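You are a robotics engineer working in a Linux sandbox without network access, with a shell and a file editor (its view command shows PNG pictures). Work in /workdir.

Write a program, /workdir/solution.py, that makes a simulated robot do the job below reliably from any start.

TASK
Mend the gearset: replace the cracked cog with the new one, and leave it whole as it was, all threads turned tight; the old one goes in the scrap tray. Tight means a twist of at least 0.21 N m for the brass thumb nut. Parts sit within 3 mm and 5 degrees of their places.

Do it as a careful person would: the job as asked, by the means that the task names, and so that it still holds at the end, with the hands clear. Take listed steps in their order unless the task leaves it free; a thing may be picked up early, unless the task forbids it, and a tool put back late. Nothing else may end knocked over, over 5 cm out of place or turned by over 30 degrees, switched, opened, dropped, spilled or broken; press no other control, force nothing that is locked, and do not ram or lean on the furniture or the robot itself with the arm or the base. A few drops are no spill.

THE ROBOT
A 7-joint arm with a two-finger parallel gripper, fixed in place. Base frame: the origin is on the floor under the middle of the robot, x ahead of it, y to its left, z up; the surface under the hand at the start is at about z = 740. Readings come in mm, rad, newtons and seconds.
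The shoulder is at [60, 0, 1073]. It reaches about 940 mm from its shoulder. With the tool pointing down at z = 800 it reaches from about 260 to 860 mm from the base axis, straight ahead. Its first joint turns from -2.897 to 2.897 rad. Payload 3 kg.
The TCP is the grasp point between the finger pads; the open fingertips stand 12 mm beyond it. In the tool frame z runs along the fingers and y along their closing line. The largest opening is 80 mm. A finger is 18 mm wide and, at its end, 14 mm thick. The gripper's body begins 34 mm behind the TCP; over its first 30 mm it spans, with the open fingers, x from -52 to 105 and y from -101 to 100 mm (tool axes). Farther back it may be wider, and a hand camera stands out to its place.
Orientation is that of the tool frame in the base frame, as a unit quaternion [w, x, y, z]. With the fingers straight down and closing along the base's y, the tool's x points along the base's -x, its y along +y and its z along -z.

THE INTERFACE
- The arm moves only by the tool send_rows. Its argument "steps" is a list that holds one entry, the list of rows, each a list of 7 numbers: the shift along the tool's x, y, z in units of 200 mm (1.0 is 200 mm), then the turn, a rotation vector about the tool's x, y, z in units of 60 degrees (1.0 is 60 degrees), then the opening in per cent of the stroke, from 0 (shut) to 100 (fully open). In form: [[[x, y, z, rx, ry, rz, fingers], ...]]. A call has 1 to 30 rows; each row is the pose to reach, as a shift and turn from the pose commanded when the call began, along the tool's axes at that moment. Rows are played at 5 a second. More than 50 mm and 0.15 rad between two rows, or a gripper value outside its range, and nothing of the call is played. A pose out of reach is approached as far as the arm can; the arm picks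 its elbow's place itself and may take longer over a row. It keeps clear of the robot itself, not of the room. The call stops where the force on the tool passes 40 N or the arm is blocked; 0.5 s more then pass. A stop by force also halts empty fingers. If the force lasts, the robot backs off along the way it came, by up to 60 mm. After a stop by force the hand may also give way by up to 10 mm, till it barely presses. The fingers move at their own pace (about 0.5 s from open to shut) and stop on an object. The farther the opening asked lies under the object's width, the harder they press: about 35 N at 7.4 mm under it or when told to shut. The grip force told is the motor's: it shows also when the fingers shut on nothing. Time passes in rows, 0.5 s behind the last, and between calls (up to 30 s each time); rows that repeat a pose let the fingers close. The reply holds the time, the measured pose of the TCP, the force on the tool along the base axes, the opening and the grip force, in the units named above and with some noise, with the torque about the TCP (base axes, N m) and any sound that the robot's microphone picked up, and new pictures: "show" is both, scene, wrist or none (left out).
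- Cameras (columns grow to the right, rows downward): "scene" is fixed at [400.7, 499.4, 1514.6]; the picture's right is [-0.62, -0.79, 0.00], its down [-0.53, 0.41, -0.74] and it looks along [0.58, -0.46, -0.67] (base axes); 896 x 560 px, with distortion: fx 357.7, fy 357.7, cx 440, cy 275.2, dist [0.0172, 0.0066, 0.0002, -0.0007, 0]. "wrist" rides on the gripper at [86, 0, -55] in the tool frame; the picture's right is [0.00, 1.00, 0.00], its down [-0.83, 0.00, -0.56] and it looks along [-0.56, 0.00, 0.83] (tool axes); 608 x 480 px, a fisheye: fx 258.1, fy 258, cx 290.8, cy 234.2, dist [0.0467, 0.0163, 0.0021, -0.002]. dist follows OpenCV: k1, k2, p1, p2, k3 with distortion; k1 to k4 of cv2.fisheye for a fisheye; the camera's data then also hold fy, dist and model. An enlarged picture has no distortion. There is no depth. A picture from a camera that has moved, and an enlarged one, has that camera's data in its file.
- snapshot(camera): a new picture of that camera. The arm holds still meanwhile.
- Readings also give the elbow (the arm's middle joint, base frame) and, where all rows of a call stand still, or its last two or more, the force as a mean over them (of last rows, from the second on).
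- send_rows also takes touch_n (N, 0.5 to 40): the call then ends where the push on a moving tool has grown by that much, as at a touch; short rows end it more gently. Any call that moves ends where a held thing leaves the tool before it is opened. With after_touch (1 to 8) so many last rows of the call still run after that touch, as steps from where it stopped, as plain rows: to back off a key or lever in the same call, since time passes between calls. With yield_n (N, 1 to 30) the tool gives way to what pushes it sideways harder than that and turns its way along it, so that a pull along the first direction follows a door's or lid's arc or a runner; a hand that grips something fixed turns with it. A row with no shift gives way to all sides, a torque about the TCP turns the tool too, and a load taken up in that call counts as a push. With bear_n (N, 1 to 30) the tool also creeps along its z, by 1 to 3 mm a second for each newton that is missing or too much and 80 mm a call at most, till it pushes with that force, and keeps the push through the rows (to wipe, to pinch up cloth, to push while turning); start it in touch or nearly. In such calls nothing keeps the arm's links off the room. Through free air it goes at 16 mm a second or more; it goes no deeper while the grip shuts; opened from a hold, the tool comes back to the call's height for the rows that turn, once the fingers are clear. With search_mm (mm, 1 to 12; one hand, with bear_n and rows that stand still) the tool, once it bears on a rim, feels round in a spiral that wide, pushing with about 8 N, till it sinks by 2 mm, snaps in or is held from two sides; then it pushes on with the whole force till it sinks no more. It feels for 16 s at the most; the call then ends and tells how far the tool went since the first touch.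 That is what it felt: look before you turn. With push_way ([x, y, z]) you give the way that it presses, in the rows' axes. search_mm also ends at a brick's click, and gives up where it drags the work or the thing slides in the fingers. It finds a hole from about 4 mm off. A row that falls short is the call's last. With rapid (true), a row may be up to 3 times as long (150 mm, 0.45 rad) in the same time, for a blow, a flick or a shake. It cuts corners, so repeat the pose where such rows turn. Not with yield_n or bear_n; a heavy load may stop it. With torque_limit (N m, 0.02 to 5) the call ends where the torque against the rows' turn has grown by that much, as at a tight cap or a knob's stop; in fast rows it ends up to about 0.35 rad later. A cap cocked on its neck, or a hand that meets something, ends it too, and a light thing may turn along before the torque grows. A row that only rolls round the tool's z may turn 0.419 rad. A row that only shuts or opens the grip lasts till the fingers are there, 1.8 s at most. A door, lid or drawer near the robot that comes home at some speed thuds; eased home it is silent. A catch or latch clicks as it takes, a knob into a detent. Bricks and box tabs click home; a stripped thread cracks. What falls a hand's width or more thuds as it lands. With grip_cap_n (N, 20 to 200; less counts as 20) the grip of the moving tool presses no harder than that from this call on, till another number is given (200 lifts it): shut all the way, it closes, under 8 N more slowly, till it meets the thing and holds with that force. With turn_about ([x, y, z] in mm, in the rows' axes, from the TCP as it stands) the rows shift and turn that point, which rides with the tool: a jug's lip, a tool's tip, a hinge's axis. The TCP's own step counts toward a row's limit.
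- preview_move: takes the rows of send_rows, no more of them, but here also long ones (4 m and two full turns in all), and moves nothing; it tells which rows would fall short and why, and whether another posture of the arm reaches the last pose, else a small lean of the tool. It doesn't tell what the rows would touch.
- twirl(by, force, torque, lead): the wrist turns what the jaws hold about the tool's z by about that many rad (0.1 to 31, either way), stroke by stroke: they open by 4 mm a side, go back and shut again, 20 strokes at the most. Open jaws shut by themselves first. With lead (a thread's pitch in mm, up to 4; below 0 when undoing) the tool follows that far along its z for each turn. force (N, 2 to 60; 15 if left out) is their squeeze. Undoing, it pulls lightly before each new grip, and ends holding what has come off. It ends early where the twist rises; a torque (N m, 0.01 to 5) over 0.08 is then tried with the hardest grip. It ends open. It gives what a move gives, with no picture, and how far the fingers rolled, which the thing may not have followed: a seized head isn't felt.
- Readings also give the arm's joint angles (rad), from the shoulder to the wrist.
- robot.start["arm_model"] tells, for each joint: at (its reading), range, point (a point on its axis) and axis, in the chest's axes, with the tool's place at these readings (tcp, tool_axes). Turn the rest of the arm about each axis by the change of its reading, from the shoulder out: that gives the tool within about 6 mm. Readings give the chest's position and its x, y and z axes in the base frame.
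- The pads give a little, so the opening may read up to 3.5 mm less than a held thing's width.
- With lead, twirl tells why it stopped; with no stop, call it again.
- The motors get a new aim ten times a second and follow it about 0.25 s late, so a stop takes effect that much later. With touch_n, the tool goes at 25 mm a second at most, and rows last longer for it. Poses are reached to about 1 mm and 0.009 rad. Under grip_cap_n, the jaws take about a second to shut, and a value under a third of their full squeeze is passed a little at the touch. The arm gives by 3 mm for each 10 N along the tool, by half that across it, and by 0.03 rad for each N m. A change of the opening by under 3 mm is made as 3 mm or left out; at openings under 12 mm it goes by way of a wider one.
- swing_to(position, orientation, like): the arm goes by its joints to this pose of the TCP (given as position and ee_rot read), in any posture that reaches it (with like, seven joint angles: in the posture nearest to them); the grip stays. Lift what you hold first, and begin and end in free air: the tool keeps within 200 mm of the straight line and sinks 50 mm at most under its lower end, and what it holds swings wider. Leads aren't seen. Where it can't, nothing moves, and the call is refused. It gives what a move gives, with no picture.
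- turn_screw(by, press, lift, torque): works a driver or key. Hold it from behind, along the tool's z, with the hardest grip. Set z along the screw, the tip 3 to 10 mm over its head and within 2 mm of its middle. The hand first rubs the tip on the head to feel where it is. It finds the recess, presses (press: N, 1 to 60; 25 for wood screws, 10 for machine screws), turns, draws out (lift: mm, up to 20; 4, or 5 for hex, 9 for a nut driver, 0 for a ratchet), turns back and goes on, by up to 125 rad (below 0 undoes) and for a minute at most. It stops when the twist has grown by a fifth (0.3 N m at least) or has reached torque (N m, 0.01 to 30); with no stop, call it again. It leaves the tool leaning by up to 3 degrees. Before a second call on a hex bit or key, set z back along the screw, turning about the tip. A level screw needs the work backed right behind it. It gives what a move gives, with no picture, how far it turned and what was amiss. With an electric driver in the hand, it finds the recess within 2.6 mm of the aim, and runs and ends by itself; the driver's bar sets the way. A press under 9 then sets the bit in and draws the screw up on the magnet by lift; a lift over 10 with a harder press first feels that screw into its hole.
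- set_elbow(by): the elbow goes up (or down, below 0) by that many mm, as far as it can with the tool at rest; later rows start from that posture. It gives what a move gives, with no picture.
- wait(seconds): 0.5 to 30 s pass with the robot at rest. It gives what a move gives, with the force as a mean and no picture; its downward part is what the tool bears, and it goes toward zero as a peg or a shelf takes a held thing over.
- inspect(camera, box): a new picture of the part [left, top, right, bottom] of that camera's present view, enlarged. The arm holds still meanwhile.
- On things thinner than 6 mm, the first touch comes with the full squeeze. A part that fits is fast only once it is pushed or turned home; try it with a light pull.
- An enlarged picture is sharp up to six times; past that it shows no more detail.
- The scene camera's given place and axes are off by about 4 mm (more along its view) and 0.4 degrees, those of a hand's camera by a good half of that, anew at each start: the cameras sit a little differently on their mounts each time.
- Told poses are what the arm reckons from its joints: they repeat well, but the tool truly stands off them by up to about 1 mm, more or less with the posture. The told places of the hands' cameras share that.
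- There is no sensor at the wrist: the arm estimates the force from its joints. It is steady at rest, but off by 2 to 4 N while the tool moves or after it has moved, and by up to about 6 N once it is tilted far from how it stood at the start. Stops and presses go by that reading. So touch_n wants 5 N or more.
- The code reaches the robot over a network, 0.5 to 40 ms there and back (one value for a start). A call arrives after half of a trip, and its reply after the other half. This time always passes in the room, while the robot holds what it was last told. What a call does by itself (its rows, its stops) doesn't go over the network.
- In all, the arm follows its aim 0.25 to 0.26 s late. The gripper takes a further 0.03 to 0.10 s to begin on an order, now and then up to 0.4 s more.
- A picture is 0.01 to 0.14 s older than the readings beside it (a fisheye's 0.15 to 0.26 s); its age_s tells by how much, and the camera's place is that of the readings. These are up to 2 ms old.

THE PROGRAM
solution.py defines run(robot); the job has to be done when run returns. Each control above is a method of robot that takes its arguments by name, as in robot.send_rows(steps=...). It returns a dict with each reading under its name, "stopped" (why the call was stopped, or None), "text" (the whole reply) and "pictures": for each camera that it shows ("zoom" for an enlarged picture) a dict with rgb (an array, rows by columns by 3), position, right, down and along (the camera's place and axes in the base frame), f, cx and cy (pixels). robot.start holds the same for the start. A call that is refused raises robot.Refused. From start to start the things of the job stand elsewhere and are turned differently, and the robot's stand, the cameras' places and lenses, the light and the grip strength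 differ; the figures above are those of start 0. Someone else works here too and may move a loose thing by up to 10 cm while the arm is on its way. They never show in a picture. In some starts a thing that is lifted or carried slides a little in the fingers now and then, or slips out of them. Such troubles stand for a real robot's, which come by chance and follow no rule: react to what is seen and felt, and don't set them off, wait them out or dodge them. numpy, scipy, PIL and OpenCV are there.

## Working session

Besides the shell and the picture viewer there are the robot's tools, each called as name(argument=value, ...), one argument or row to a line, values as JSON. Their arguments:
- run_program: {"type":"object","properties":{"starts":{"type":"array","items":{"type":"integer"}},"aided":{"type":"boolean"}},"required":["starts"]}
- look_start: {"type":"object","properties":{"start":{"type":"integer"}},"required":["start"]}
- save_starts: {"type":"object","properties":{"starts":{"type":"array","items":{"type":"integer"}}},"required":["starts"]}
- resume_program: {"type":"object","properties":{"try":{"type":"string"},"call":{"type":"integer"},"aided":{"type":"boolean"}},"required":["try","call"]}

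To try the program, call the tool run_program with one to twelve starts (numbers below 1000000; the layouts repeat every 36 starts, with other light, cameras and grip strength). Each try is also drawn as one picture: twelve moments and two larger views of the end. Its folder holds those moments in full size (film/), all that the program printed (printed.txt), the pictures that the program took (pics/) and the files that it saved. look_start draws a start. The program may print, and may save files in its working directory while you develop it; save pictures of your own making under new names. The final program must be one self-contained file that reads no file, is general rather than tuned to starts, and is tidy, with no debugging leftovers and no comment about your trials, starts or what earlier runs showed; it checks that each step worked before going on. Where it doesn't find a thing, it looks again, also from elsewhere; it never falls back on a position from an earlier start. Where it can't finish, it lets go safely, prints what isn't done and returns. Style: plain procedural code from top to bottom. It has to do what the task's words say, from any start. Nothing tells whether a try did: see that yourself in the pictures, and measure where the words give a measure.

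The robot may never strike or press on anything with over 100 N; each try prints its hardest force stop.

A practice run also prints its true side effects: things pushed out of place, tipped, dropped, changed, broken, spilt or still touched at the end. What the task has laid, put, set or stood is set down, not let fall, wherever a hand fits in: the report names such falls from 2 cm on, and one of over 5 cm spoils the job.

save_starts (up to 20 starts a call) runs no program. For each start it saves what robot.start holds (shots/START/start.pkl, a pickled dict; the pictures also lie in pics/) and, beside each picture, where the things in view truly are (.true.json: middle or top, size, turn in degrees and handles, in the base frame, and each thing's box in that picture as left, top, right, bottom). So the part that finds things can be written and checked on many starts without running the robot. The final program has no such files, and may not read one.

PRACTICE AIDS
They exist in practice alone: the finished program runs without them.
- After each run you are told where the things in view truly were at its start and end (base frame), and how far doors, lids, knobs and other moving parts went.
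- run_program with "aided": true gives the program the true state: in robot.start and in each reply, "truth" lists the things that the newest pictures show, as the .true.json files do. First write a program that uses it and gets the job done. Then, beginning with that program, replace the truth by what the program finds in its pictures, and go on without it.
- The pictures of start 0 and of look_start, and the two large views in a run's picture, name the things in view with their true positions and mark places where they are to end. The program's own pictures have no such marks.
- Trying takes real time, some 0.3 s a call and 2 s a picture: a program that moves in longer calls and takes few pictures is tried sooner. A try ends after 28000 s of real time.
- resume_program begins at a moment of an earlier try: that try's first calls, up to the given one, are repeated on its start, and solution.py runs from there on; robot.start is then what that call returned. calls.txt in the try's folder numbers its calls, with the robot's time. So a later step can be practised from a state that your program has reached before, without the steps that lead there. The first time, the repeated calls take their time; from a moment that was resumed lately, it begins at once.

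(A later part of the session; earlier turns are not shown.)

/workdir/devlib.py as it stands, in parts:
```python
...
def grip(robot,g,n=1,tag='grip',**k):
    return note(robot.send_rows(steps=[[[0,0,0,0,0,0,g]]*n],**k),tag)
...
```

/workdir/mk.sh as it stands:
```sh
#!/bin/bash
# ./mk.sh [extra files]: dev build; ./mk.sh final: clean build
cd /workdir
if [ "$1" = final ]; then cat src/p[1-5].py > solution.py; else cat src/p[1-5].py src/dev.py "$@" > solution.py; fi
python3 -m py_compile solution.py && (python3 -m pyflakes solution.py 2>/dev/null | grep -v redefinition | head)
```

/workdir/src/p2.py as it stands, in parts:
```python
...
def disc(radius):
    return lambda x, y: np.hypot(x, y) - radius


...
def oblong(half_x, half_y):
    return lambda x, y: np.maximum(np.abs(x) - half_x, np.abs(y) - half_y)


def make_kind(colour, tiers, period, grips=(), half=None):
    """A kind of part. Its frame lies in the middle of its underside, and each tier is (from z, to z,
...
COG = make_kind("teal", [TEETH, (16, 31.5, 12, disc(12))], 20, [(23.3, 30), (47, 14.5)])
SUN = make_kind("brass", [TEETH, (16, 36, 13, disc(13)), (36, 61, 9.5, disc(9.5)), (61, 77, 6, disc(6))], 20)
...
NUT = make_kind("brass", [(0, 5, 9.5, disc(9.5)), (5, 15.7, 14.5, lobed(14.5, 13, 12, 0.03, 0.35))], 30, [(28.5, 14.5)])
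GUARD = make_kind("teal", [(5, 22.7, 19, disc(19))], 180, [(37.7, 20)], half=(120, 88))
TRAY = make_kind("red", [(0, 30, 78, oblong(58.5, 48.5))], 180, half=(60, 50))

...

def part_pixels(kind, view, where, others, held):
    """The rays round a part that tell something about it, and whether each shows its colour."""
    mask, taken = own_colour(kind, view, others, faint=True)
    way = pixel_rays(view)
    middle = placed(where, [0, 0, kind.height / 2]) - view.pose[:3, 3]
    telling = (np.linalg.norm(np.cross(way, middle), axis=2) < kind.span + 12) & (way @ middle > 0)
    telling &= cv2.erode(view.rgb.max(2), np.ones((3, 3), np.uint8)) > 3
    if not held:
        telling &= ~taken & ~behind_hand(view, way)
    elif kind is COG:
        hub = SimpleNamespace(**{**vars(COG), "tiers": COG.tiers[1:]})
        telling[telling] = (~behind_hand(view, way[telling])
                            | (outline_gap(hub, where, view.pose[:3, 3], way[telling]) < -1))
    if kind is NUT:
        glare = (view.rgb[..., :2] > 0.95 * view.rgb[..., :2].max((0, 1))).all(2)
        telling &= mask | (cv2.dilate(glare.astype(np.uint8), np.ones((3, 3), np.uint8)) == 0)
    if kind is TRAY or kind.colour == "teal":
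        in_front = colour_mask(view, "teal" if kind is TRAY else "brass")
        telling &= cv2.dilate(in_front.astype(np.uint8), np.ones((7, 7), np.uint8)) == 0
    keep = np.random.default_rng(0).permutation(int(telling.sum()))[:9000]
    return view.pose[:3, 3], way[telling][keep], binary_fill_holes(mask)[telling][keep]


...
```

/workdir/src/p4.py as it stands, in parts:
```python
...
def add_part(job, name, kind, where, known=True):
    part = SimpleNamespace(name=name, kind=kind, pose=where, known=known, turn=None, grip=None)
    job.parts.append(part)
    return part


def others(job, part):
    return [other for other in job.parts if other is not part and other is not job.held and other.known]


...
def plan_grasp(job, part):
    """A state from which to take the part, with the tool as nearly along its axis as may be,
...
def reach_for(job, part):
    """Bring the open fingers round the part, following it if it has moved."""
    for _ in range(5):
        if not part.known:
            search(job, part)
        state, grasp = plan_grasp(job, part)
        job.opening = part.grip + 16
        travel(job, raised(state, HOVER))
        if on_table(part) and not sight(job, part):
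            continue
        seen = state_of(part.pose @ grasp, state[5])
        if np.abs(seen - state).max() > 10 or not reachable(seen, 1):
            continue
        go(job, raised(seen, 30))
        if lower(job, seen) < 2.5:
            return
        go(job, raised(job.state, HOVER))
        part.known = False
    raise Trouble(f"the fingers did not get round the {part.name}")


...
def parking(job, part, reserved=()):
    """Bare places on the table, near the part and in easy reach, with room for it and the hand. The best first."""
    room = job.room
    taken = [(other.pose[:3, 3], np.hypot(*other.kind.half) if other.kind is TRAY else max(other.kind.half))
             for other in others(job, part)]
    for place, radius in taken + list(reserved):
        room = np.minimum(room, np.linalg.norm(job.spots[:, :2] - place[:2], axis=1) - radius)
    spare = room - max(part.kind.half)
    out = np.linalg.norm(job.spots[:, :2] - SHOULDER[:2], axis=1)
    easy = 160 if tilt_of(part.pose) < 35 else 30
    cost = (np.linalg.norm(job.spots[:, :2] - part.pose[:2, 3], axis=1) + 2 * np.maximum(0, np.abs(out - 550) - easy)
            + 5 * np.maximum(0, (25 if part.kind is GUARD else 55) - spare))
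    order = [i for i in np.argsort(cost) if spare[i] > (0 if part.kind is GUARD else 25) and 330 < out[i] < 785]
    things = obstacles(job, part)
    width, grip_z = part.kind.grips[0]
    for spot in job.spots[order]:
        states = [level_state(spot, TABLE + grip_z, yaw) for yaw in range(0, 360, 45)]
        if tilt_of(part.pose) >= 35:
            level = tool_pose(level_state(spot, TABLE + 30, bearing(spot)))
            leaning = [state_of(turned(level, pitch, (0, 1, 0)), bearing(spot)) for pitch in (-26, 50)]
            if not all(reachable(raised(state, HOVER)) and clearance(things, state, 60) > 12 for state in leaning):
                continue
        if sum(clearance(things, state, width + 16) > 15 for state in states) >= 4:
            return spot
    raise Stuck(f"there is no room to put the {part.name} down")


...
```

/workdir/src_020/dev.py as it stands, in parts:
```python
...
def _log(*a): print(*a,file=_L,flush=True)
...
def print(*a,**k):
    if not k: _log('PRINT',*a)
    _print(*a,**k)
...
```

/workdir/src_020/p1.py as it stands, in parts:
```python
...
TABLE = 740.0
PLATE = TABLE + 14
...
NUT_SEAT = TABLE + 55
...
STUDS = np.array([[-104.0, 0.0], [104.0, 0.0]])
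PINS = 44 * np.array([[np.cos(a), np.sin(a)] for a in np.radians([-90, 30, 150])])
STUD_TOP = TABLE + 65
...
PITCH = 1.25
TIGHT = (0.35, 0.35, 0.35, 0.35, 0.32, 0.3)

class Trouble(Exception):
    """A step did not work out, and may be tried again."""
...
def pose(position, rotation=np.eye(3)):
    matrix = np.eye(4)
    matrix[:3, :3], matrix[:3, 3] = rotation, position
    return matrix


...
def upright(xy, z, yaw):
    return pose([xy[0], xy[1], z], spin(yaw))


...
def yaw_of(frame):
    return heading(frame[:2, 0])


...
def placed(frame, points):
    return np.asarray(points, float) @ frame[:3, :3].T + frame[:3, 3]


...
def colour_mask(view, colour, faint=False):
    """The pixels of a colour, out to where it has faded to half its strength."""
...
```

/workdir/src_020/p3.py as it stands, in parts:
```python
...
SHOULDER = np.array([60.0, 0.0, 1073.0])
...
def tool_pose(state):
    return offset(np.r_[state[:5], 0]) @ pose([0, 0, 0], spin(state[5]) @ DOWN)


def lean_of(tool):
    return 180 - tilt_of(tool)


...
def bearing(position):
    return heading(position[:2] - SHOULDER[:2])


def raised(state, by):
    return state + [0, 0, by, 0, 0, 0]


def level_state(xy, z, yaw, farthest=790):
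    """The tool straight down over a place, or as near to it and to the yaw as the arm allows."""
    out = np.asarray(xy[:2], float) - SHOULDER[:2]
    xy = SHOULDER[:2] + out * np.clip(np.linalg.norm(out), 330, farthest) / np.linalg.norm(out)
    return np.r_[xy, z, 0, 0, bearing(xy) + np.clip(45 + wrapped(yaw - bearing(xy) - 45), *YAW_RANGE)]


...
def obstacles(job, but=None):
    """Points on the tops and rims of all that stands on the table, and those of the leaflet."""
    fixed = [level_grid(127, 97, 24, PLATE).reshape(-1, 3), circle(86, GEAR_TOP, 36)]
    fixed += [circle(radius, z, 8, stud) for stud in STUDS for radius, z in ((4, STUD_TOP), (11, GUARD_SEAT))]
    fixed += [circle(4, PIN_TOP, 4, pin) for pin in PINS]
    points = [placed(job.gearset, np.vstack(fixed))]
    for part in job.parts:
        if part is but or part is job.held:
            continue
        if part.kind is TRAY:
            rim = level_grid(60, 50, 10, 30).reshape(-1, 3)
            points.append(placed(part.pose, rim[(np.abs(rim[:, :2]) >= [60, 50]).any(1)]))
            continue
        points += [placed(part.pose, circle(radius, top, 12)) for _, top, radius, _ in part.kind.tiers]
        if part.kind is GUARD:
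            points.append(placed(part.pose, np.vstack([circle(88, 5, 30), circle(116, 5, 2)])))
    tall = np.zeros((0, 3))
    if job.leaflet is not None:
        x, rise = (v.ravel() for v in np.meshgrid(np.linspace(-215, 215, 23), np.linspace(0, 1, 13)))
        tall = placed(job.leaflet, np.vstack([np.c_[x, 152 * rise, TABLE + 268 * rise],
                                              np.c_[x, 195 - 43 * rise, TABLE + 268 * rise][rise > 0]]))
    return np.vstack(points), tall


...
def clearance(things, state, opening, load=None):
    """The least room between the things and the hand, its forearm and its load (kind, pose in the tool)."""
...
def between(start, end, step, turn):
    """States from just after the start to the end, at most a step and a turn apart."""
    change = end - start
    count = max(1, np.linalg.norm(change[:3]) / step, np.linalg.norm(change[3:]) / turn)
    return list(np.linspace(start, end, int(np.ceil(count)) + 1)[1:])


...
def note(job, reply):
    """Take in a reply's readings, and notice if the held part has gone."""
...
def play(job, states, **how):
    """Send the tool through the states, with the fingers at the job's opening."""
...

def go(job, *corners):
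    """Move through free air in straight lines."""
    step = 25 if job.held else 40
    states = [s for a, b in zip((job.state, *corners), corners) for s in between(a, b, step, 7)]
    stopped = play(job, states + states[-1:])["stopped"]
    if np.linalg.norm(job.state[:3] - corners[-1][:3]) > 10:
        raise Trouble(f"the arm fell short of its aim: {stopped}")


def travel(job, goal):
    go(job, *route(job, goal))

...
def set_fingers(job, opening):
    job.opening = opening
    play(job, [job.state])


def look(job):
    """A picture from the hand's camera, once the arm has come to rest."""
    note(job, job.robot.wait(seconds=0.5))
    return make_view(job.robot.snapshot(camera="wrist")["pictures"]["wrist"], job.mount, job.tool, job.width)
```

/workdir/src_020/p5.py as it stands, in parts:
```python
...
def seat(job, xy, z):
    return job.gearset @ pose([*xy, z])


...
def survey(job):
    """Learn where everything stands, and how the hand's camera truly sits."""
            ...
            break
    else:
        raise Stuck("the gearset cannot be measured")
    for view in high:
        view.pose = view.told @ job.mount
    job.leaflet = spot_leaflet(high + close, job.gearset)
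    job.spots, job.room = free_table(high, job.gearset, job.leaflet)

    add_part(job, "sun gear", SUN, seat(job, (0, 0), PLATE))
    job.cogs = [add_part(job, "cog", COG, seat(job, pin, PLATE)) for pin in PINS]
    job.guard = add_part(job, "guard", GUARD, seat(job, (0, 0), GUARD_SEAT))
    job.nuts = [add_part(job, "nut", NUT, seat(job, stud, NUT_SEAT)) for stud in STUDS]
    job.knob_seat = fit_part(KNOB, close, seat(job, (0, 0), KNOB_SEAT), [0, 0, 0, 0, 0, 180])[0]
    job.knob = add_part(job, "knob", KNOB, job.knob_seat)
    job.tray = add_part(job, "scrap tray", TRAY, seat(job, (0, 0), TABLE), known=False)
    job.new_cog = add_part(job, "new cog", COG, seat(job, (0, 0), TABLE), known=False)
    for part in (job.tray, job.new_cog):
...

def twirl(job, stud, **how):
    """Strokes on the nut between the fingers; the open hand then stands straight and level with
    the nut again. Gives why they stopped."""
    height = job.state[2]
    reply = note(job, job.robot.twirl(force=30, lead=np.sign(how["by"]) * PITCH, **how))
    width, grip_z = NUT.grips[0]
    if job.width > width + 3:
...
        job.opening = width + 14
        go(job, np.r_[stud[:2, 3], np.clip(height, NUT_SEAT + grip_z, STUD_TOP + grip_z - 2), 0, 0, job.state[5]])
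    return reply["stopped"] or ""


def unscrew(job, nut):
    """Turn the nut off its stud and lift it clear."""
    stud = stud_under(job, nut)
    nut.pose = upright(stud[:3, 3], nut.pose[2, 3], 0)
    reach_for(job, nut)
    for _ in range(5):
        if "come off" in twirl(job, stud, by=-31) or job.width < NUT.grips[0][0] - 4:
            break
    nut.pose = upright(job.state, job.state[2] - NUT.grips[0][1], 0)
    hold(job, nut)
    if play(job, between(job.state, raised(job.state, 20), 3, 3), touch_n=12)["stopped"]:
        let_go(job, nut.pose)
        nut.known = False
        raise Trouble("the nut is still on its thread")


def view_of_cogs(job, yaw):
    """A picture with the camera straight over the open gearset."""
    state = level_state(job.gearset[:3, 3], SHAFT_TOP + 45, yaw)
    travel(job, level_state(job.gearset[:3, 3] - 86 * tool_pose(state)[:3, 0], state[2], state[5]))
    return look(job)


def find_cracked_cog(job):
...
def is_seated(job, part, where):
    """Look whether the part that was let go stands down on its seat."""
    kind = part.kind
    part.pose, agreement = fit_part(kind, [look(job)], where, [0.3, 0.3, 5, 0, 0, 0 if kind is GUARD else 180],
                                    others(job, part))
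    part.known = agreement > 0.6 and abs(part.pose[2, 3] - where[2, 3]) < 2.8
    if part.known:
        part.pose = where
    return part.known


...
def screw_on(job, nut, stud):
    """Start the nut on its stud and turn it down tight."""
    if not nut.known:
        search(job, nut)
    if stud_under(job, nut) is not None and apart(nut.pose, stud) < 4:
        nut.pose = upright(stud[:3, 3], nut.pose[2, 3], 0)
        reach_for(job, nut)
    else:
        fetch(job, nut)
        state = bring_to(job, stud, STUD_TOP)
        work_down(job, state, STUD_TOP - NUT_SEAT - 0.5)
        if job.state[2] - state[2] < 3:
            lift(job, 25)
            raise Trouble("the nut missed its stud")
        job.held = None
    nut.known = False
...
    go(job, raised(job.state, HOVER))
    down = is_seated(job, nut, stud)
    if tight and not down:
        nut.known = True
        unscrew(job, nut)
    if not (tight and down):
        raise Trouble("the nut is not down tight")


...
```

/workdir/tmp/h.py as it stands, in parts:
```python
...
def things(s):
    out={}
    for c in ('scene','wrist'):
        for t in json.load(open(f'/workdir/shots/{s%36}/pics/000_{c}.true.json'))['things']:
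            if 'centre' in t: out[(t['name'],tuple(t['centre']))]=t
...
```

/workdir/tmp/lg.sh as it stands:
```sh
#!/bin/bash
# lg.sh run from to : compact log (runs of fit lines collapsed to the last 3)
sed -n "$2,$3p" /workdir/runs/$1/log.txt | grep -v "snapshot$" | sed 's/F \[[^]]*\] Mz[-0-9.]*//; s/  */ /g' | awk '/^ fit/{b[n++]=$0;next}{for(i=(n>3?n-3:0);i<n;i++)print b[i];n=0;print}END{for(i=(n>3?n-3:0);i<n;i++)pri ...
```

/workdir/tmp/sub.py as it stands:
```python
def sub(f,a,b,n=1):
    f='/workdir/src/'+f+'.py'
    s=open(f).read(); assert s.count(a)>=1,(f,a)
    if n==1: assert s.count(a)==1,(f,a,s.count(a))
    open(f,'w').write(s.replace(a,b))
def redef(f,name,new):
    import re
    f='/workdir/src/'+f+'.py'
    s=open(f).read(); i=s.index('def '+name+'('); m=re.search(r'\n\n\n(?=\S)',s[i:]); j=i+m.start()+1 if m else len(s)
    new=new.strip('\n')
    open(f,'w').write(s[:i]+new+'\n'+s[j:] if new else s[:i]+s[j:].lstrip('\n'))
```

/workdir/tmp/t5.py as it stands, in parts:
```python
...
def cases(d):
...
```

View /workdir/tmp/o.png

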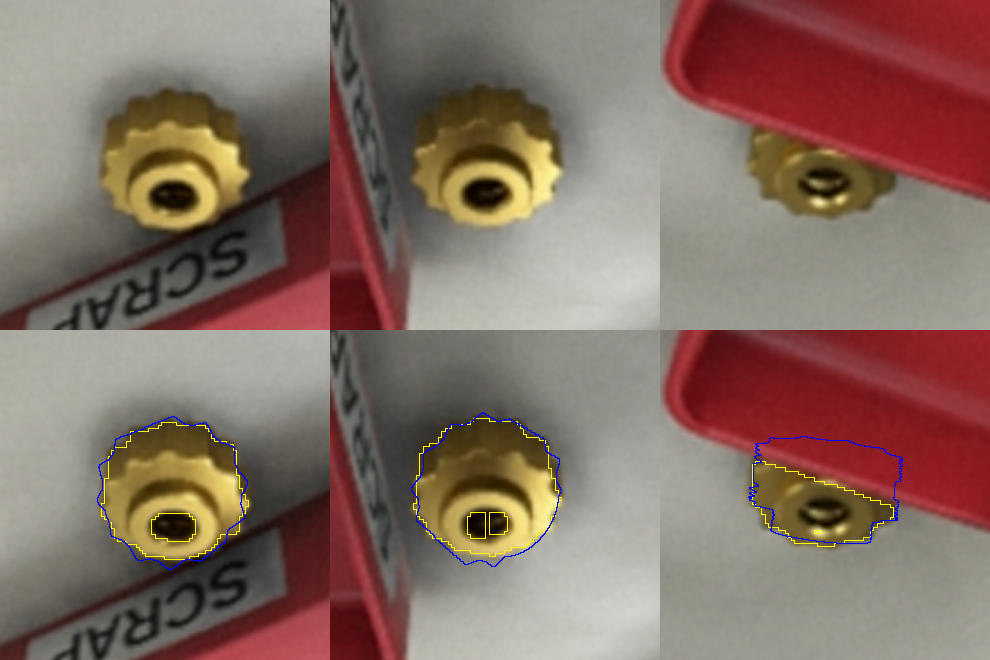

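```bash
cd /workdir; tmp/lg.sh 021_start10 160 215 150; cat > tmp/x3.py <<'E'
def _ny(job,nut):
    look(job)
    b=min(_last['truth'],key=lambda t:np.linalg.norm(nut.pose[:3,3]+[0,0,8]-t['centre']))
    return b['yaw']
def _stroke(job,nut,by,limit,step):
    job.opening=43
    st=np.r_[nut.pose[:2,3],NUT_SEAT+14.5,0,0,bearing(nut.pose[:3,3])+45-by/2]
    go(job,st)
    set_fingers(job,0); m0=_last['r']['moment'][2]
    goal=job.state+[0,0,0,0,0,by]; y0=job.state[5]
    r=play(job,between(job.state,goal,5,step),**({'torque_limit':limit} if limit else {})); m1=r['moment'][2]; y1=job.state[5]
    m1b=job.robot.wait(seconds=0.5)['moment'][2]
    set_fingers(job,43); m2=_last['r']['moment'][2]
    m3=job.robot.wait(seconds=0.5)['moment'][2]
    _log('STROKE',by,limit,step,'turned',round(y1-y0,1),'M',m0,m1,m1b,m2,m3,'twist',round(m1-m2,2),'stop',bool(r['stopped']),'nutyaw',_ny(job,nut))
def _run(robot):
    job = SimpleNamespace(robot=robot, mount=np.eye(4), opening=80, held=None, parts=[], leaflet=None)
    note(job, robot.start); survey(job)
    for nut in job.nuts:
        reach_for(job,nut)
        _log('STROKE start',_ny(job,nut))
        _stroke(job,nut,3,None,1)
        _stroke(job,nut,100,None,8)
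        for lim in (0.1,0.2,0.3,0.4,0.4,None):
            _stroke(job,nut,-88,lim,4)
        _stroke(job,nut,30,None,4)
        _stroke(job,nut,-88,0.35,4)
        go(job,raised(job.state,50))
E
./mk.sh tmp/x3.py
```

```text
#164 t617 search>overview 10 [ 413.1 592.9 1090.2 -0.1 0.2 239.3] w79.7 
#167 t622 search>overview 10 [ 644. 369.1 1090. 0. -0.1 212.5] w79.7 
 fit GUARD x4 [453.6 658. 787.9] tilt0/0 yaw-45.2 a=0.86 0.8s err[-0.4 0. -1.6] dyaw-0.2 tilt0
 fit GUARD x4 [452.1 657.3 753.1] tilt0/0 yaw-45.2 a=0.71 0.8s err[ -1.9 -0.7 -36.4] dyaw-0.2 tilt0
 fit GUARD x4 [426.5 692.9 737.4] tilt0/0 yaw-45.2 a=0.05 0.8s err[-27.5 34.9 -52.1] dyaw-0.2 tilt0
#170 t630 views_round>travel 16 [456.9 660.8 918.6 0.1 -0.1 238.8] w79.7 
#173 t636 views_round>travel 21 [467.8 632. 918. 0.2 0.1 119.1] w79.7 
#176 t642 views_round>travel 21 [423.3 658.5 917.5 -0.1 -0.2 -1. ] w79.7 
 fit GUARD x3 [453.3 658.4 789.5] tilt1/-167 yaw-45.2 a=0.93 0.8s err[-0.9 0.3 -0. ] dyaw-0.2 tilt0
 fit GUARD x3 [453.3 658.4 789.5] tilt1/-167 yaw-45.2 a=0.93 0.8s err[-0.9 0.3 -0. ] dyaw-0.2 tilt0
 ears -45.20 -> -45.56 True
#179 t650 reach_for>travel 22 [442.9 658.6 918.1 -0.4 0. 142.6] w53.7 
#180 t653 reach_for>travel 15 [453.2 658.6 858.9 0.1 0. 224.4] w53.7 
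#181 t654 take>reach_for 2 [452.9 658.2 839.2 0.1 0. 224.4] w53.7 
#182 t657 reach_for>lower 12 {'touch_n': 7} [453.8 658.1 809.6 0.1 0. 224.4] w53.7 
#183 t658 hold>set_fingers 1 [453.4 658.4 809.7 0.1 0. 224.4] w37.8 g42 
#184 t661 take>lift 9 [453.6 658.9 858.9 0.2 0.2 224.4] w37.8 g42 
#185 t665 hover_over>travel 17 [356.1 380.6 795.8 -0.1 -0. 202.3] w37.8 g42 
 fit GUARD/held x1 [-0.1 0. 19.6] tilt180/-68 yaw90.0 a=0.93 0.2s err[0. 0.5 0.8] dyaw-0.7 tilt0 TRUE[-0.3 0.5 8.9]
#188 t667 park>set_down 2 [354.7 381.1 782.1 -0.1 -0. 202.3] w37.8 g42 
#189 t670 set_down>lower 13 {'touch_n': 6} [354.8 381.6 761. 0. -0.1 202.3] w37.8 g42 stopped in row 11: the force on the tool changed by as much as w
#190 t671 let_go>set_fingers 1 [354.6 380.6 760.6 0. -0.1 202.4] w51.6 
#191 t672 set_down>let_go 3 [354.6 380.4 810.2 0. -0.1 202.3] w51.6 
 fit GUARD x1 [353.1 380.3 740. ] tilt0/0 yaw-67.7 a=0.96 0.3s err[-0.9 -0.7 0.5] dyaw-0.7 tilt0
 ears -67.72 -> -67.47 True
#194 t675 reach_for>travel 4 [353.5 380.8 810. 0.1 -0.1 202.4] w54.8 
 fit GUARD x1 [353.2 380.5 740. ] tilt0/0 yaw-67.5 a=0.95 0.3s err[-0.8 -0.5 0.5] dyaw-0.5 tilt0
 ears -67.47 -> -67.51 True
#197 t677 take>reach_for 2 [352.5 379.9 790.4 0. -0. 203. ] w54.8 
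#198 t680 reach_for>lower 13 {'touch_n': 7} [353.6 380.9 760. 0. -0. 202.4] w54.8 
#199 t682 hold>set_fingers 1 [353.6 380.8 760.1 0. -0. 202.4] w37.8 g42 
#200 t683 take>lift 4 [353.7 380.4 780.4 0. -0. 202.4] w37.8 g42 
#201 t687 hover_over>travel 18 [452.7 658.9 865.7 -0.3 0. 224.4] w37.8 g42 
 fit GUARD/held x1 [-0.5 -0. 20.4] tilt180/106 yaw89.9 a=0.93 0.2s err[-1.7 0.5 -1. ] dyaw-0.6 tilt0 TRUE[0.3 1.5 7.9]
#204 t690 put_on>bring_to 2 [452.3 658.4 855.8 0.3 -0. 224.9] w37.8 g42 
#205 t694 bring_to>lower 20 {'touch_n': 7} [452.3 657.7 809.1 -0.1 0.1 224.7] w37.8 g42 stopped in row 20: the force on the tool changed by as much as
#206 t695 let_go>set_fingers 1 [452.4 657.7 809.2 -0.1 0.1 224.7] w51.6 
#207 t696 put_on>let_go 3 [451.9 657.9 859.5 -0.1 0.1 224.7] w51.6 
 fit GUARD x1 [452.2 657.4 787.6] tilt0/0 yaw-45.2 a=0.95 0.3s err[-0.8 0.4 -1.9] dyaw-0.2 tilt0
#210 t701 reach_for>travel 10 [220.3 709.3 803.9 -0.1 -0.1 222.1] w44.8 
 fit NUT x1 [220.7 709.8 740. ] tilt0/0 yaw-28.2 a=0.97 0.9s err[-0.3 -0.2 0. ] dyaw-0.2 tilt0
#213 t704 take>reach_for 2 [221.1 710. 784.8 -0.1 0.2 221.6] w44.8 
#214 t707 reach_for>lower 13 {'touch_n': 7} [220.9 709.9 753.8 -0.1 -0.1 221.6] w44.8 
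#215 t708 hold>set_fingers 1 [220.7 710. 753.9 -0.1 -0.1 221.6] w28.1 g42 
#216 t709 take>lift 4 [220.7 710.1 774.7 -0.1 -0.1 221.6] w28.1 g42 
```

run_program(
  starts=[10,8],
  aided=true,
)

```text
start 10: the program ran to its end; ended at 258 s after 202 calls; force stops 0; side effects: none; picture: runs/022_start10/film.png
truly, at the start (base frame, mm): ring gear middle [453.0, 658.0, 762.0], turned -45.0 degrees; sun gear middle [453.0, 658.0, 792.0], turned -45.0 degrees; cog middle [346.0, 569.0, 756.0], turned 46.0 degrees; cog middle [495.0, 646.0, 770.0], turned -15.0 degrees; cog middle [441.0, 700.0, 770.0], turned 105.0 degrees; clear guard middle [453.0, 658.0, 801.0], turned -45.0 degrees; brass thumb nut middle [379.0, 731.0, 803.0], turned -45.0 degrees; brass thumb nut middle [526.0, 584.0, 803.0], turned -45.0 degrees; red hand knob middle [453.0, 658.0, 823.0], turned -45.0 degrees; cracked cog middle [421.0, 626.0, 770.0], turned -135.0 degrees; scrap tray top [601.0, 438.0, 744.0], turned -37.0 degrees
truly, at the end (base frame, mm): ring gear middle [453.0, 658.0, 762.0], turned -45.0 degrees; sun gear middle [453.0, 658.0, 792.0], turned -45.0 degrees; cog middle [346.0, 569.0, 756.0], turned 46.0 degrees; cog middle [495.0, 646.0, 770.0], turned -15.0 degrees; cog middle [441.0, 700.0, 770.0], turned 105.0 degrees; clear guard middle [453.0, 658.0, 801.0], turned -45.0 degrees; brass thumb nut middle [379.0, 731.0, 803.0], turned -49.0 degrees; brass thumb nut middle [526.0, 584.0, 803.0], turned -66.0 degrees; red hand knob middle [453.0, 658.0, 823.0], turned -45.0 degrees; cracked cog middle [421.0, 626.0, 770.0], turned -135.0 degrees; scrap tray top [601.0, 438.0, 744.0], turned -37.0 degrees; scrap tray middle [601.0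, 438.0, 755.0], turned -37.0 degrees; leaflet middle [632.0, 784.0, 873.0], turned -43.0 degrees
calls 202 sim 258.5

start 8: the program ran to its end; ended at 259 s after 202 calls; force stops 0; side effects: none; picture: runs/022_start8/film.png
truly, at the start (base frame, mm): ring gear middle [608.0, 332.0, 762.0], turned 135.0 degrees; sun gear middle [608.0, 332.0, 792.0], turned 135.0 degrees; cog middle [831.0, 192.0, 756.0], turned -45.0 degrees; cog middle [566.0, 344.0, 770.0], turned 165.0 degrees; cog middle [620.0, 290.0, 770.0], turned -75.0 degrees; clear guard middle [608.0, 332.0, 801.0], turned 135.0 degrees; brass thumb nut middle [682.0, 259.0, 803.0], turned 135.0 degrees; brass thumb nut middle [535.0, 406.0, 803.0], turned 135.0 degrees; red hand knob middle [608.0, 332.0, 823.0], turned 135.0 degrees; cracked cog middle [639.0, 363.0, 770.0], turned 45.0 degrees; scrap tray top [288.0, 429.0, 744.0], turned 98.0 degrees; leaflet middle [455.0, 134.0, 873.0], turned 137.0 degrees
truly, at the end (base frame, mm): ring gear middle [608.0, 332.0, 762.0], turned 135.0 degrees; sun gear middle [608.0, 332.0, 792.0], turned 135.0 degrees; cog middle [831.0, 192.0, 756.0], turned -45.0 degrees; cog middle [566.0, 344.0, 770.0], turned 165.0 degrees; cog middle [620.0, 290.0, 770.0], turned -75.0 degrees; clear guard middle [608.0, 332.0, 801.0], turned 135.0 degrees; brass thumb nut middle [535.0, 406.0, 803.0], turned 112.0 degrees; red hand knob middle [608.0, 332.0, 823.0], turned 135.0 degrees; cracked cog middle [639.0, 363.0, 770.0], turned 45.0 degrees; scrap tray top [288.0, 429.0, 744.0], turned 98.0 degrees; scrap tray middle [288.0, 429.0, 755.0], turned 98.0 degrees; leaflet middle [455.0, 134.0, 873.0], turned 137.0 degrees
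calls 202 sim 259.0
```

```bash
cd /workdir; grep -h "STROKE\|heard" runs/022_start10/log.txt runs/022_start8/log.txt | cut -c1-200; grep -h -m2 "torque_limit" runs/022_start8/log.txt | cut -c1-300
```

```text
STROKE start -45.0
STROKE 3 None 1 turned 2.9 M -0.1 -0.23 -0.24 -0.11 -0.11 twist -0.12 stop False nutyaw -42.0
STROKE 100 None 8 turned 99.9 M -0.05 -0.04 -0.04 -0.16 -0.16 twist 0.12 stop False nutyaw 57.0
STROKE -88 0.1 4 turned -0.8 M -0.29 0.07 0.03 0.01 0.02 twist 0.06 stop True nutyaw 55.0
STROKE -88 0.2 4 turned -88.2 M -0.05 -0.12 -0.11 -0.05 -0.06 twist -0.07 stop False nutyaw -36.0
STROKE -88 0.3 4 turned -14.6 M -0.15 -0.21 -0.05 -0.1 -0.1 twist -0.11 stop True nutyaw -52.0
STROKE -88 0.4 4 turned -23.9 M -0.17 -0.48 -0.35 -0.27 -0.28 twist -0.21 stop True nutyaw -63.0
STROKE -88 0.4 4 turned -31.0 M -0.04 -0.25 0.01 -0.1 -0.1 twist -0.15 stop True nutyaw -69.0
STROKE -88 None 4 turned -87.9 M 0.02 -0.27 -0.39 -0.25 -0.26 twist -0.02 stop False nutyaw -70.0
STROKE 30 None 4 turned 30.1 M -0.01 0.01 0.01 -0.27 -0.27 twist 0.28 stop False nutyaw -41.0
STROKE -88 0.35 4 turned -7.8 M -0.25 -0.09 -0.09 -0.09 -0.08 twist 0.0 stop True nutyaw -49.0
STROKE start -45.0
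STROKE 3 None 1 turned 3.2 M -0.15 -0.15 -0.16 -0.13 -0.15 twist -0.02 stop False nutyaw -41.0
STROKE 100 None 8 turned 99.9 M -0.18 0.07 0.05 0.05 0.04 twist 0.02 stop False nutyaw 59.0
STROKE -88 0.1 4 turned -0.8 M -0.15 -0.11 -0.1 -0.12 -0.13 twist 0.01 stop True nutyaw 58.0
STROKE -88 0.2 4 turned -87.8 M -0.13 -0.12 -0.11 0.0 0.01 twist -0.12 stop False nutyaw -30.0
STROKE -88 0.3 4 turned -34.2 M -0.08 -0.23 -0.05 -0.04 -0.03 twist -0.19 stop True nutyaw -59.0
STROKE -88 0.4 4 turned -3.8 M -0.46 -0.23 -0.1 -0.14 -0.15 twist -0.09 stop True nutyaw -59.0
STROKE -88 0.4 4 turned -15.7 M 0.01 -0.15 -0.03 -0.05 -0.05 twist -0.1 stop True nutyaw -68.0
STROKE -88 None 4 turned -87.2 M -0.19 0.28 0.03 -0.06 -0.05 twist 0.34 stop False nutyaw -71.0
STROKE 30 None 4 turned 29.7 M 0.14 -0.21 -0.09 -0.15 -0.15 twist -0.06 stop False nutyaw -55.0
STROKE -88 0.35 4 turned -12.2 M -0.01 -0.19 0.05 0.02 0.02 twist -0.21 stop True nutyaw -66.0
STROKE start 135.0
STROKE 3 None 1 turned 3.3 M -0.11 -0.02 -0.03 -0.05 -0.04 twist 0.03 stop False nutyaw 138.0
STROKE 100 None 8 turned 100.3 M -0.01 0.05 0.06 0.05 0.05 twist 0.0 stop False nutyaw -121.0
STROKE -88 0.1 4 turned -88.3 M 0.06 0.14 0.11 0.14 0.15 twist 0.0 stop False nutyaw 157.0
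STROKE -88 0.2 4 turned -36.2 M 0.06 -0.06 0.09 0.04 0.02 twist -0.1 stop True nutyaw 121.0
STROKE -88 0.3 4 turned -11.0 M -0.08 -0.15 -0.01 -0.02 -0.02 twist -0.13 stop True nutyaw 116.0
STROKE -88 0.4 4 turned -11.0 M -0.07 -0.12 -0.1 -0.01 -0.01 twist -0.11 stop True nutyaw 116.0
STROKE -88 0.4 4 turned -15.2 M 0.03 -0.13 0.13 0.08 0.07 twist -0.21 stop True nutyaw 112.0
STROKE -88 None 4 turned -87.5 M -0.18 0.25 0.06 -0.11 -0.1 twist 0.36 stop False nutyaw 109.0
STROKE 30 None 4 turned 29.8 M 0.06 -0.24 -0.18 -0.1 -0.11 twist -0.14 stop False nutyaw 126.0
STROKE -88 0.35 4 turned -9.7 M 0.02 -0.35 -0.26 -0.07 -0.09 twist -0.28 stop True nutyaw 117.0
STROKE start 135.0
STROKE 3 None 1 turned 3.2 M 0.02 -0.05 -0.06 -0.04 -0.04 twist -0.01 stop False nutyaw 138.0
STROKE 100 None 8 turned 99.8 M -0.15 0.04 0.03 0.12 0.1 twist -0.08 stop False nutyaw -122.0
STROKE -88 0.1 4 turned -88.1 M 0.12 0.09 0.12 -0.02 -0.01 twist 0.11 stop False nutyaw 149.0
STROKE -88 0.2 4 turned -21.5 M -0.02 -0.02 -0.02 -0.13 -0.14 twist 0.11 stop True nutyaw 125.0
STROKE -88 0.3 4 turned -7.7 M 0.08 -0.04 0.19 0.11 0.12 twist -0.15 stop True nutyaw 115.0
STROKE -88 0.4 4 turned -2.5 M -0.1 -0.23 -0.01 0.03 0.04 twist -0.26 stop True nutyaw 112.0
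STROKE -88 0.4 4 turned -3.9 M 0.01 -0.04 0.01 0.11 0.11 twist -0.15 stop True nutyaw 111.0
STROKE -88 None 4 turned -87.9 M -0.04 0.18 0.31 0.17 0.17 twist 0.01 stop False nutyaw 108.0
STROKE 30 None 4 turned 29.6 M 0.0 -0.28 -0.2 0.07 0.08 twist -0.35 stop False nutyaw 114.0
STROKE -88 0.35 4 turned -2.3 M -0.01 -0.13 0.09 0.18 0.17 twist -0.31 stop True nutyaw 112.0
#54 t89 <module> 22 {'torque_limit': 0.1} [681.4 258.3 809.1  -0.2   0.3  23.1] F [-6.2  0.3 -0.4] Mz0.14 w28.0 g45 
#62 t101 <module> 22 {'torque_limit': 0.2} [681.3 257.6 808.7  -0.1   0.1  75.6] F [-0.2 -0.1  1.4] Mz-0.06 w28.0 g45 stopped in row 11: the torque grew by the amount asked; the commanded pose is now the meas
```

```bash
cd /workdir; cat > tmp/a.py <<'E'
exec(open('/workdir/tmp/sub.py').read())
redef('p3','go','''
def go(job, *corners):
    """Move through free air in straight lines."""
    step = 25 if job.held else 40
    states = [s for a, b in zip((job.state, *corners), corners) for s in between(a, b, step, 7)]
    stopped = play(job, states + states[-1:])["stopped"]
    if not stopped and 3 < np.linalg.norm(job.state[:3] - corners[-1][:3]) < 25:
        stopped = play(job, between(job.state, corners[-1], step, 7))["stopped"]
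    if np.linalg.norm(job.state[:3] - corners[-1][:3]) > 10:
        raise Trouble(f"the arm fell short of its aim ({stopped or 'out of reach'})")
''')
redef('p5','twirl','''
def twirl(job, stud, **how):
    """Strokes on the nut between the fingers. Unless it has come off, the open hand then stands
    straight and level with it again. Gives why the strokes stopped."""
    height = job.state[2]
    reply = note(job, job.robot.twirl(force=30, lead=PITCH if how["by"] > 0 else -PITCH, **how))
    why = reply["stopped"] or ""
    if "come off" not in why:
        height -= reply.get("fingers rolled", 0) * PITCH / (2 * np.pi)
        open_round_nut(job, stud, height)
    return why


def open_round_nut(job, stud, height):
    width, grip_z = NUT.grips[0]
    if job.width < width + 5:
        set_fingers(job, width + 15)
    job.opening = width + 15
    height = np.clip(height, NUT_SEAT + grip_z, STUD_TOP + grip_z - 2)
    go(job, np.r_[stud[:2, 3], height, 0, 0, bearing(stud[:3, 3]) + 90])


def tighten(job, stud):
    """Turn the nut with the hardest grip. Gives whether it withstood the twist three times running."""
    withstood = 0
    for _ in range(6):
        set_fingers(job, 0)
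        gripped = abs(job.width - NUT.grips[0][0]) < 3
        stroke = between(job.state, job.state - [0, 0, 0, 0, 0, 84], 1, 4)
        why = play(job, stroke, torque_limit=TWIST)["stopped"] or ""
        withstood = withstood + 1 if gripped and "torque" in why else 0
        open_round_nut(job, stud, job.state[2])
        if withstood == 3:
            return True
    return False
''')
sub('p5','''    for _ in range(5):
        if "come off" in twirl(job, stud, by=-31) or job.width < NUT.grips[0][0] - 4:
            break
''','''    for _ in range(5):
        why = twirl(job, stud, by=-31)
        if "come off" in why or "nothing" in why:
            break
''')
sub('p5','''    tight = any("torque asked" in twirl(job, stud, by=31, torque=torque) for torque in TIGHT)
''','''    tight = any((twirl(job, stud, by=31, torque=0.2) or minute >= 2) and tighten(job, stud) for minute in range(5))
''')
sub('p1','TIGHT = (0.35, 0.35, 0.35, 0.35, 0.32, 0.3)','TWIST = 0.33')
sub('p5','abs(part.pose[2, 3] - where[2, 3]) < 2.8','-7 < part.pose[2, 3] - where[2, 3] < 4')
# occluders
sub('p2','''    if kind is TRAY or kind.colour == "teal":
        in_front = colour_mask(view, "teal" if kind is TRAY else "brass")
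        telling &= cv2.dilate(in_front.astype(np.uint8), np.ones((7, 7), np.uint8)) == 0
''','''    for colour in {"red", "teal", "brass"} - {kind.colour}:
        telling &= mask | (cv2.dilate(colour_mask(view, colour).astype(np.uint8), np.ones((7, 7), np.uint8)) == 0)
    for other in others:
        if other.kind is BASE:
            telling &= mask | ~under_base(other.pose, view.pose[:3, 3], way, np.linalg.norm(middle))
''')
sub('p2','''def part_pixels(''','''def under_base(where, eye, way, distance):
    """Whether each ray meets the gearset's plate or ring before it has gone the distance."""
    hidden = np.zeros(way.shape[:-1], bool)
    eye, way = placed(np.linalg.inv(where), eye), way @ where[:3, :3]
    for _, top, _, outline in BASE.tiers:
        reach = (top - eye[2]) / np.minimum(way[..., 2], -1e-6)
        hidden |= (reach < distance) & (outline(eye[0] + reach * way[..., 0], eye[1] + reach * way[..., 1]) < 1)
    return hidden


def part_pixels(''')
sub('p2','''TRAY = make_kind(''','''BASE = make_kind("grey", [(0, 14, 160, oblong(127, 97)), (14, 30, 86, disc(86))], 180, half=(127, 97))
TRAY = make_kind(''')
sub('p3','''        if part is but or part is job.held:''','''        if part is but or part is job.held or part.kind is BASE:''')
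sub('p5','''    add_part(job, "sun gear",''','''    add_part(job, "base", BASE, seat(job, (0, 0), TABLE))
    add_part(job, "sun gear",''')
sub('p4','''             for other in others(job, part)]
    for place''','''             for other in others(job, part) if other.kind is not BASE]
    for place''')
E
python3 tmp/a.py; python3 tmp/t5.py 021_start10 021_start17 2>&1 | awk '{print}' | cut -c1-80;  python3 tmp/t7.py 021_start3
```

```text
021_start10
  44 KNOB old [-0.36 -0.2 ] 0.97 new [-0.49 -0.12] 0.97
  63 NUT old [-0.07  0.07] 0.98 new [-0.14  0.09] 0.98
  82 NUT old [-1.3   0.11] 0.97 new [-1.39  0.17] 0.97
  96 GUARD old [-1.23  0.37] 0.95 new [-1.29  0.53] 0.95
  118 COG old [-1.66  0.8 ] 0.95 new [-1.63  0.79] 0.95
  134 GUARD old [-0.99  0.57] 0.95 new [-1.01  0.58] 0.96
  193 GUARD old [-1.1  0.3] 0.96 new [-1.09  0.27] 0.95
  196 GUARD old [-0.93  0.16] 0.95 new [-0.86  0.15] 0.95
  212 NUT old [-0.36 -0.05] 0.97 new [-0.38  0.03] 0.97
  257 NUT old [-0.88  1.16] 0.96 new [-0.91  1.19] 0.96
  278 KNOB old [-0.99 -0.15] 0.97 new [-1.05 -0.13] 0.97
  306 KNOB old [-0.63  0.76] 0.98 new [-0.57  0.85] 0.98
  309 KNOB old [-0.91  0.9 ] 0.98 new [-1.02  0.91] 0.97
  337 KNOB old [-1.1  0.1] 0.98 new [-1.14  0.11] 0.97
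  340 KNOB old [-1.    0.09] 0.97 new [-1.02  0.12] 0.97
021_start17
  44 KNOB old [ 0.65 -1.09] 0.96 new [ 0.72 -1.09] 0.96
  63 NUT old [-0.98  0.36] 0.98 new [-0.96  0.26] 0.98
  87 NUT old [-0.83 -0.94] 0.97 new [-0.85 -1.02] 0.97
  101 GUARD old [-1.29 -0.82] 0.96 new [-1.28 -0.78] 0.96
  123 COG old [ 2.22 -0.53] 0.95 new [ 2.21 -0.41] 0.95
  126 COG old [ 1.95 -0.33] 0.94 new [ 2.08 -0.36] 0.95
  139 COG old [1.25 0.07] 0.95 new [1.37 0.  ] 0.94
  142 COG old [ 0.2 -0. ] 0.92 new [ 0.2  -0.13] 0.92
  158 GUARD old [-1.09 -0.88] 0.95 new [-1.07 -0.88] 0.95
  174 NUT old [-0.86  0.24] 0.98 new [-0.86  0.26] 0.98
  195 NUT old [ 1.09 -0.42] 0.98 new [ 1.08 -0.49] 0.98
  219 KNOB old [ 0.97 -1.07] 0.96 new [ 0.94 -1.07] 0.96
  247 KNOB old [ 1.42 -0.8 ] 0.96 new [ 1.41 -0.8 ] 0.96
  250 KNOB old [ 1.22 -0.86] 0.97 new [ 1.22 -0.89] 0.96
  278 KNOB old [ 1.13 -0.86] 0.96 new [ 1.13 -0.89] 0.96
021_start3 85 NUT true 180 -> 177 hd 152 a 0.94 [ 0.63 -1.43 -0.42] 6s
```

```bash
cd /workdir; cat > tmp/t8.py <<'E'
# offline reach check of all layouts from truth
exec(open('/workdir/tmp/h.py').read())
import ast
def layout(s):
    T=things(s); by=lambda n:[t for t in T if t['name']==n]
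    g=by('ring gear')[0]; job=SimpleNamespace(gearset=upright(g['centre'],0,g['yaw']),parts=[],held=None,leaflet=None,width=80,opening=80)
    l=by('leaflet')
    if l: job.leaflet=upright(l[0]['centre'],0,l[0]['yaw'])@pose([0,-96.5,0])
    add_part(job, "sun gear", SUN, seat(job, (0, 0), PLATE))
    job.cogs = [add_part(job, "cog", COG, seat(job, pin, PLATE)) for pin in PINS]
    job.nuts = [add_part(job, "nut", NUT, seat(job, stud, NUT_SEAT)) for stud in STUDS]
    c=[t for t in by('cog') if t['centre'][2]<760]; tr=by('scrap tray')
    job.new_cog=add_part(job,'new cog',COG,upright(c[0]['centre'],TABLE,0)) if c else None
    job.tray=add_part(job,'tray',TRAY,upright(tr[0]['centre'],TABLE,tr[0]['yaw'])) if tr else None
    job.state=level_state(job.gearset[:3,3],900,bearing(job.gearset[:3,3]))
    return job
def arm_room(job,st):
    e=np.zeros((0,3)); low,tall=obstacles(job); return clearance((e,tall),st,40)
if __name__=='__main__':
  for s in range(36):
    job=layout(s); out=[]
    for p in job.nuts+[job.cogs[0],job.new_cog]:
        if p is None: out.append('?'); continue
        try:
            st,_=plan_grasp(job,p); out.append(f"{p.name[:3]} r{np.linalg.norm(st[:2]-SHOULDER[:2]):.0f} L{lean_of(tool_pose(st)):.0f} {arm_room(job,st):.0f}")
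        except Stuck: out.append(p.name+' STUCK')
        if p.kind is NUT: job.parts.remove(p) if False else None
    print(s,job.gearset[:2,3],round(yaw_of(job.gearset)),job.leaflet is not None,' | '.join(out))
E
python3 tmp/t8.py
```

```text
0 [635.  95.] -90 True nut r608 L0 88 | nut r575 L0 85 | cog r539 L0 78 | new r404 L0 64
1 [685. 145.] -90 False nut r673 L0 104 | nut r626 L0 104 | cog r599 L0 78 | new r800 L4 63
2 [685. 245.] -90 False nut r716 L0 104 | nut r641 L0 104 | cog r631 L0 78 | new r619 L0 64
3 [685. 145.] -90 False nut r673 L0 104 | nut r626 L0 104 | cog r599 L0 78 | new r767 L0 64
4 [635. 145.] -90 False nut r627 L0 104 | nut r576 L0 104 | cog r550 L0 78 | new r494 L0 64
5 [417. 622.] -45 False nut r751 L0 104 | nut r697 L0 104 | cog r675 L0 78 | new r737 L0 64
6 [685.  95.] -90 False nut r656 L0 104 | nut r625 L0 104 | cog r589 L0 78 | new r759 L0 64
7 [685.  95.] -90 False nut r656 L0 104 | nut r625 L0 104 | cog r589 L0 78 | new r778 L0 64
8 [608. 332.] 135 True nut r673 L0 78 | nut r624 L0 87 | cog r684 L0 78 | new r795 L4 6
9 [346. 693.] -45 False nut r795 L0 104 | nut r716 L0 104 | cog r709 L0 78 | new r663 L0 64
10 [453. 658.] -45 False nut r798 L0 104 | nut r748 L0 104 | cog r724 L0 78 | new r637 L0 64
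11 [685. 195.] -90 False nut r693 L0 104 | nut r632 L0 104 | cog r613 L0 78 | new r533 L0 64
12 [417. 622.] -45 False nut r751 L0 104 | nut r697 L0 104 | cog r675 L0 78 | new r707 L0 64
13 [635. 145.] -90 False nut r627 L0 104 | nut r576 L0 104 | cog r550 L0 78 | new r676 L0 64
14 [453. 587.] -45 False nut r734 L0 104 | nut r694 L0 104 | cog r663 L0 78 | new r795 L0 64
15 [685. 245.] -90 False nut r716 L0 104 | nut r641 L0 104 | cog r631 L0 78 | new r685 L0 64
16 [295. 665.] -180 True nut r746 L0 37 | nut r678 L0 58 | cog r747 L0 34 | new cog STUCK
17 [382. 658.] -45 False nut r773 L0 104 | nut r706 L0 104 | cog r691 L0 78 | new r846 L16 44
18 [685. 245.] -90 False nut r716 L0 104 | nut r641 L0 104 | cog r631 L0 78 | new r810 L4 63
19 [488. 622.] -45 False nut r781 L0 104 | nut r743 L0 104 | cog r712 L0 78 | new r515 L0 64
20 [635. 245.] -90 False nut r673 L0 104 | nut r592 L0 104 | cog r585 L0 78 | new r688 L0 64
21 [735. 195.] -90 False nut r738 L0 104 | nut r681 L0 104 | cog r660 L0 78 | new r648 L0 64
22 [635. 245.] -90 False nut r673 L0 104 | nut r592 L0 104 | cog r585 L0 78 | new r740 L0 64
23 [635. 245.] -90 False nut r673 L0 104 | nut r592 L0 104 | cog r585 L0 78 | new r567 L0 64
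24 [452. 587.] -45 False nut r733 L0 104 | nut r693 L0 104 | cog r663 L0 78 | new r727 L0 64
25 [685. 145.] -90 False nut r673 L0 104 | nut r626 L0 104 | cog r599 L0 78 | new r538 L0 64
26 [382. 658.] -45 False nut r773 L0 104 | nut r706 L0 104 | cog r691 L0 78 | new r827 L12 51
27 [346. 693.] -45 False nut r795 L0 104 | nut r716 L0 104 | cog r709 L0 78 | new r810 L4 63
28 [382. 658.] -45 False nut r773 L0 104 | nut r706 L0 104 | cog r691 L0 78 | new r806 L4 63
29 [635.  95.] -90 False nut r608 L0 104 | nut r575 L0 104 | cog r539 L0 78 | new r577 L0 64
30 [685. 245.] -90 False nut r716 L0 104 | nut r641 L0 104 | cog r631 L0 78 | new r782 L0 64
31 [453. 658.] -45 False nut r798 L0 104 | nut r748 L0 104 | cog r724 L0 78 | new r742 L0 64
32 [685. 145.] -90 False nut r673 L0 104 | nut r626 L0 104 | cog r599 L0 78 | new r721 L0 64
33 [635.  95.] -90 False nut r608 L0 104 | nut r575 L0 104 | cog r539 L0 78 | new r519 L0 64
34 [453. 658.] -45 False nut r798 L0 104 | nut r748 L0 104 | cog r724 L0 78 | new r535 L0 64
35 [685. 195.] -90 False nut r693 L0 104 | nut r632 L0 104 | cog r613 L0 78 | new r524 L0 64
```

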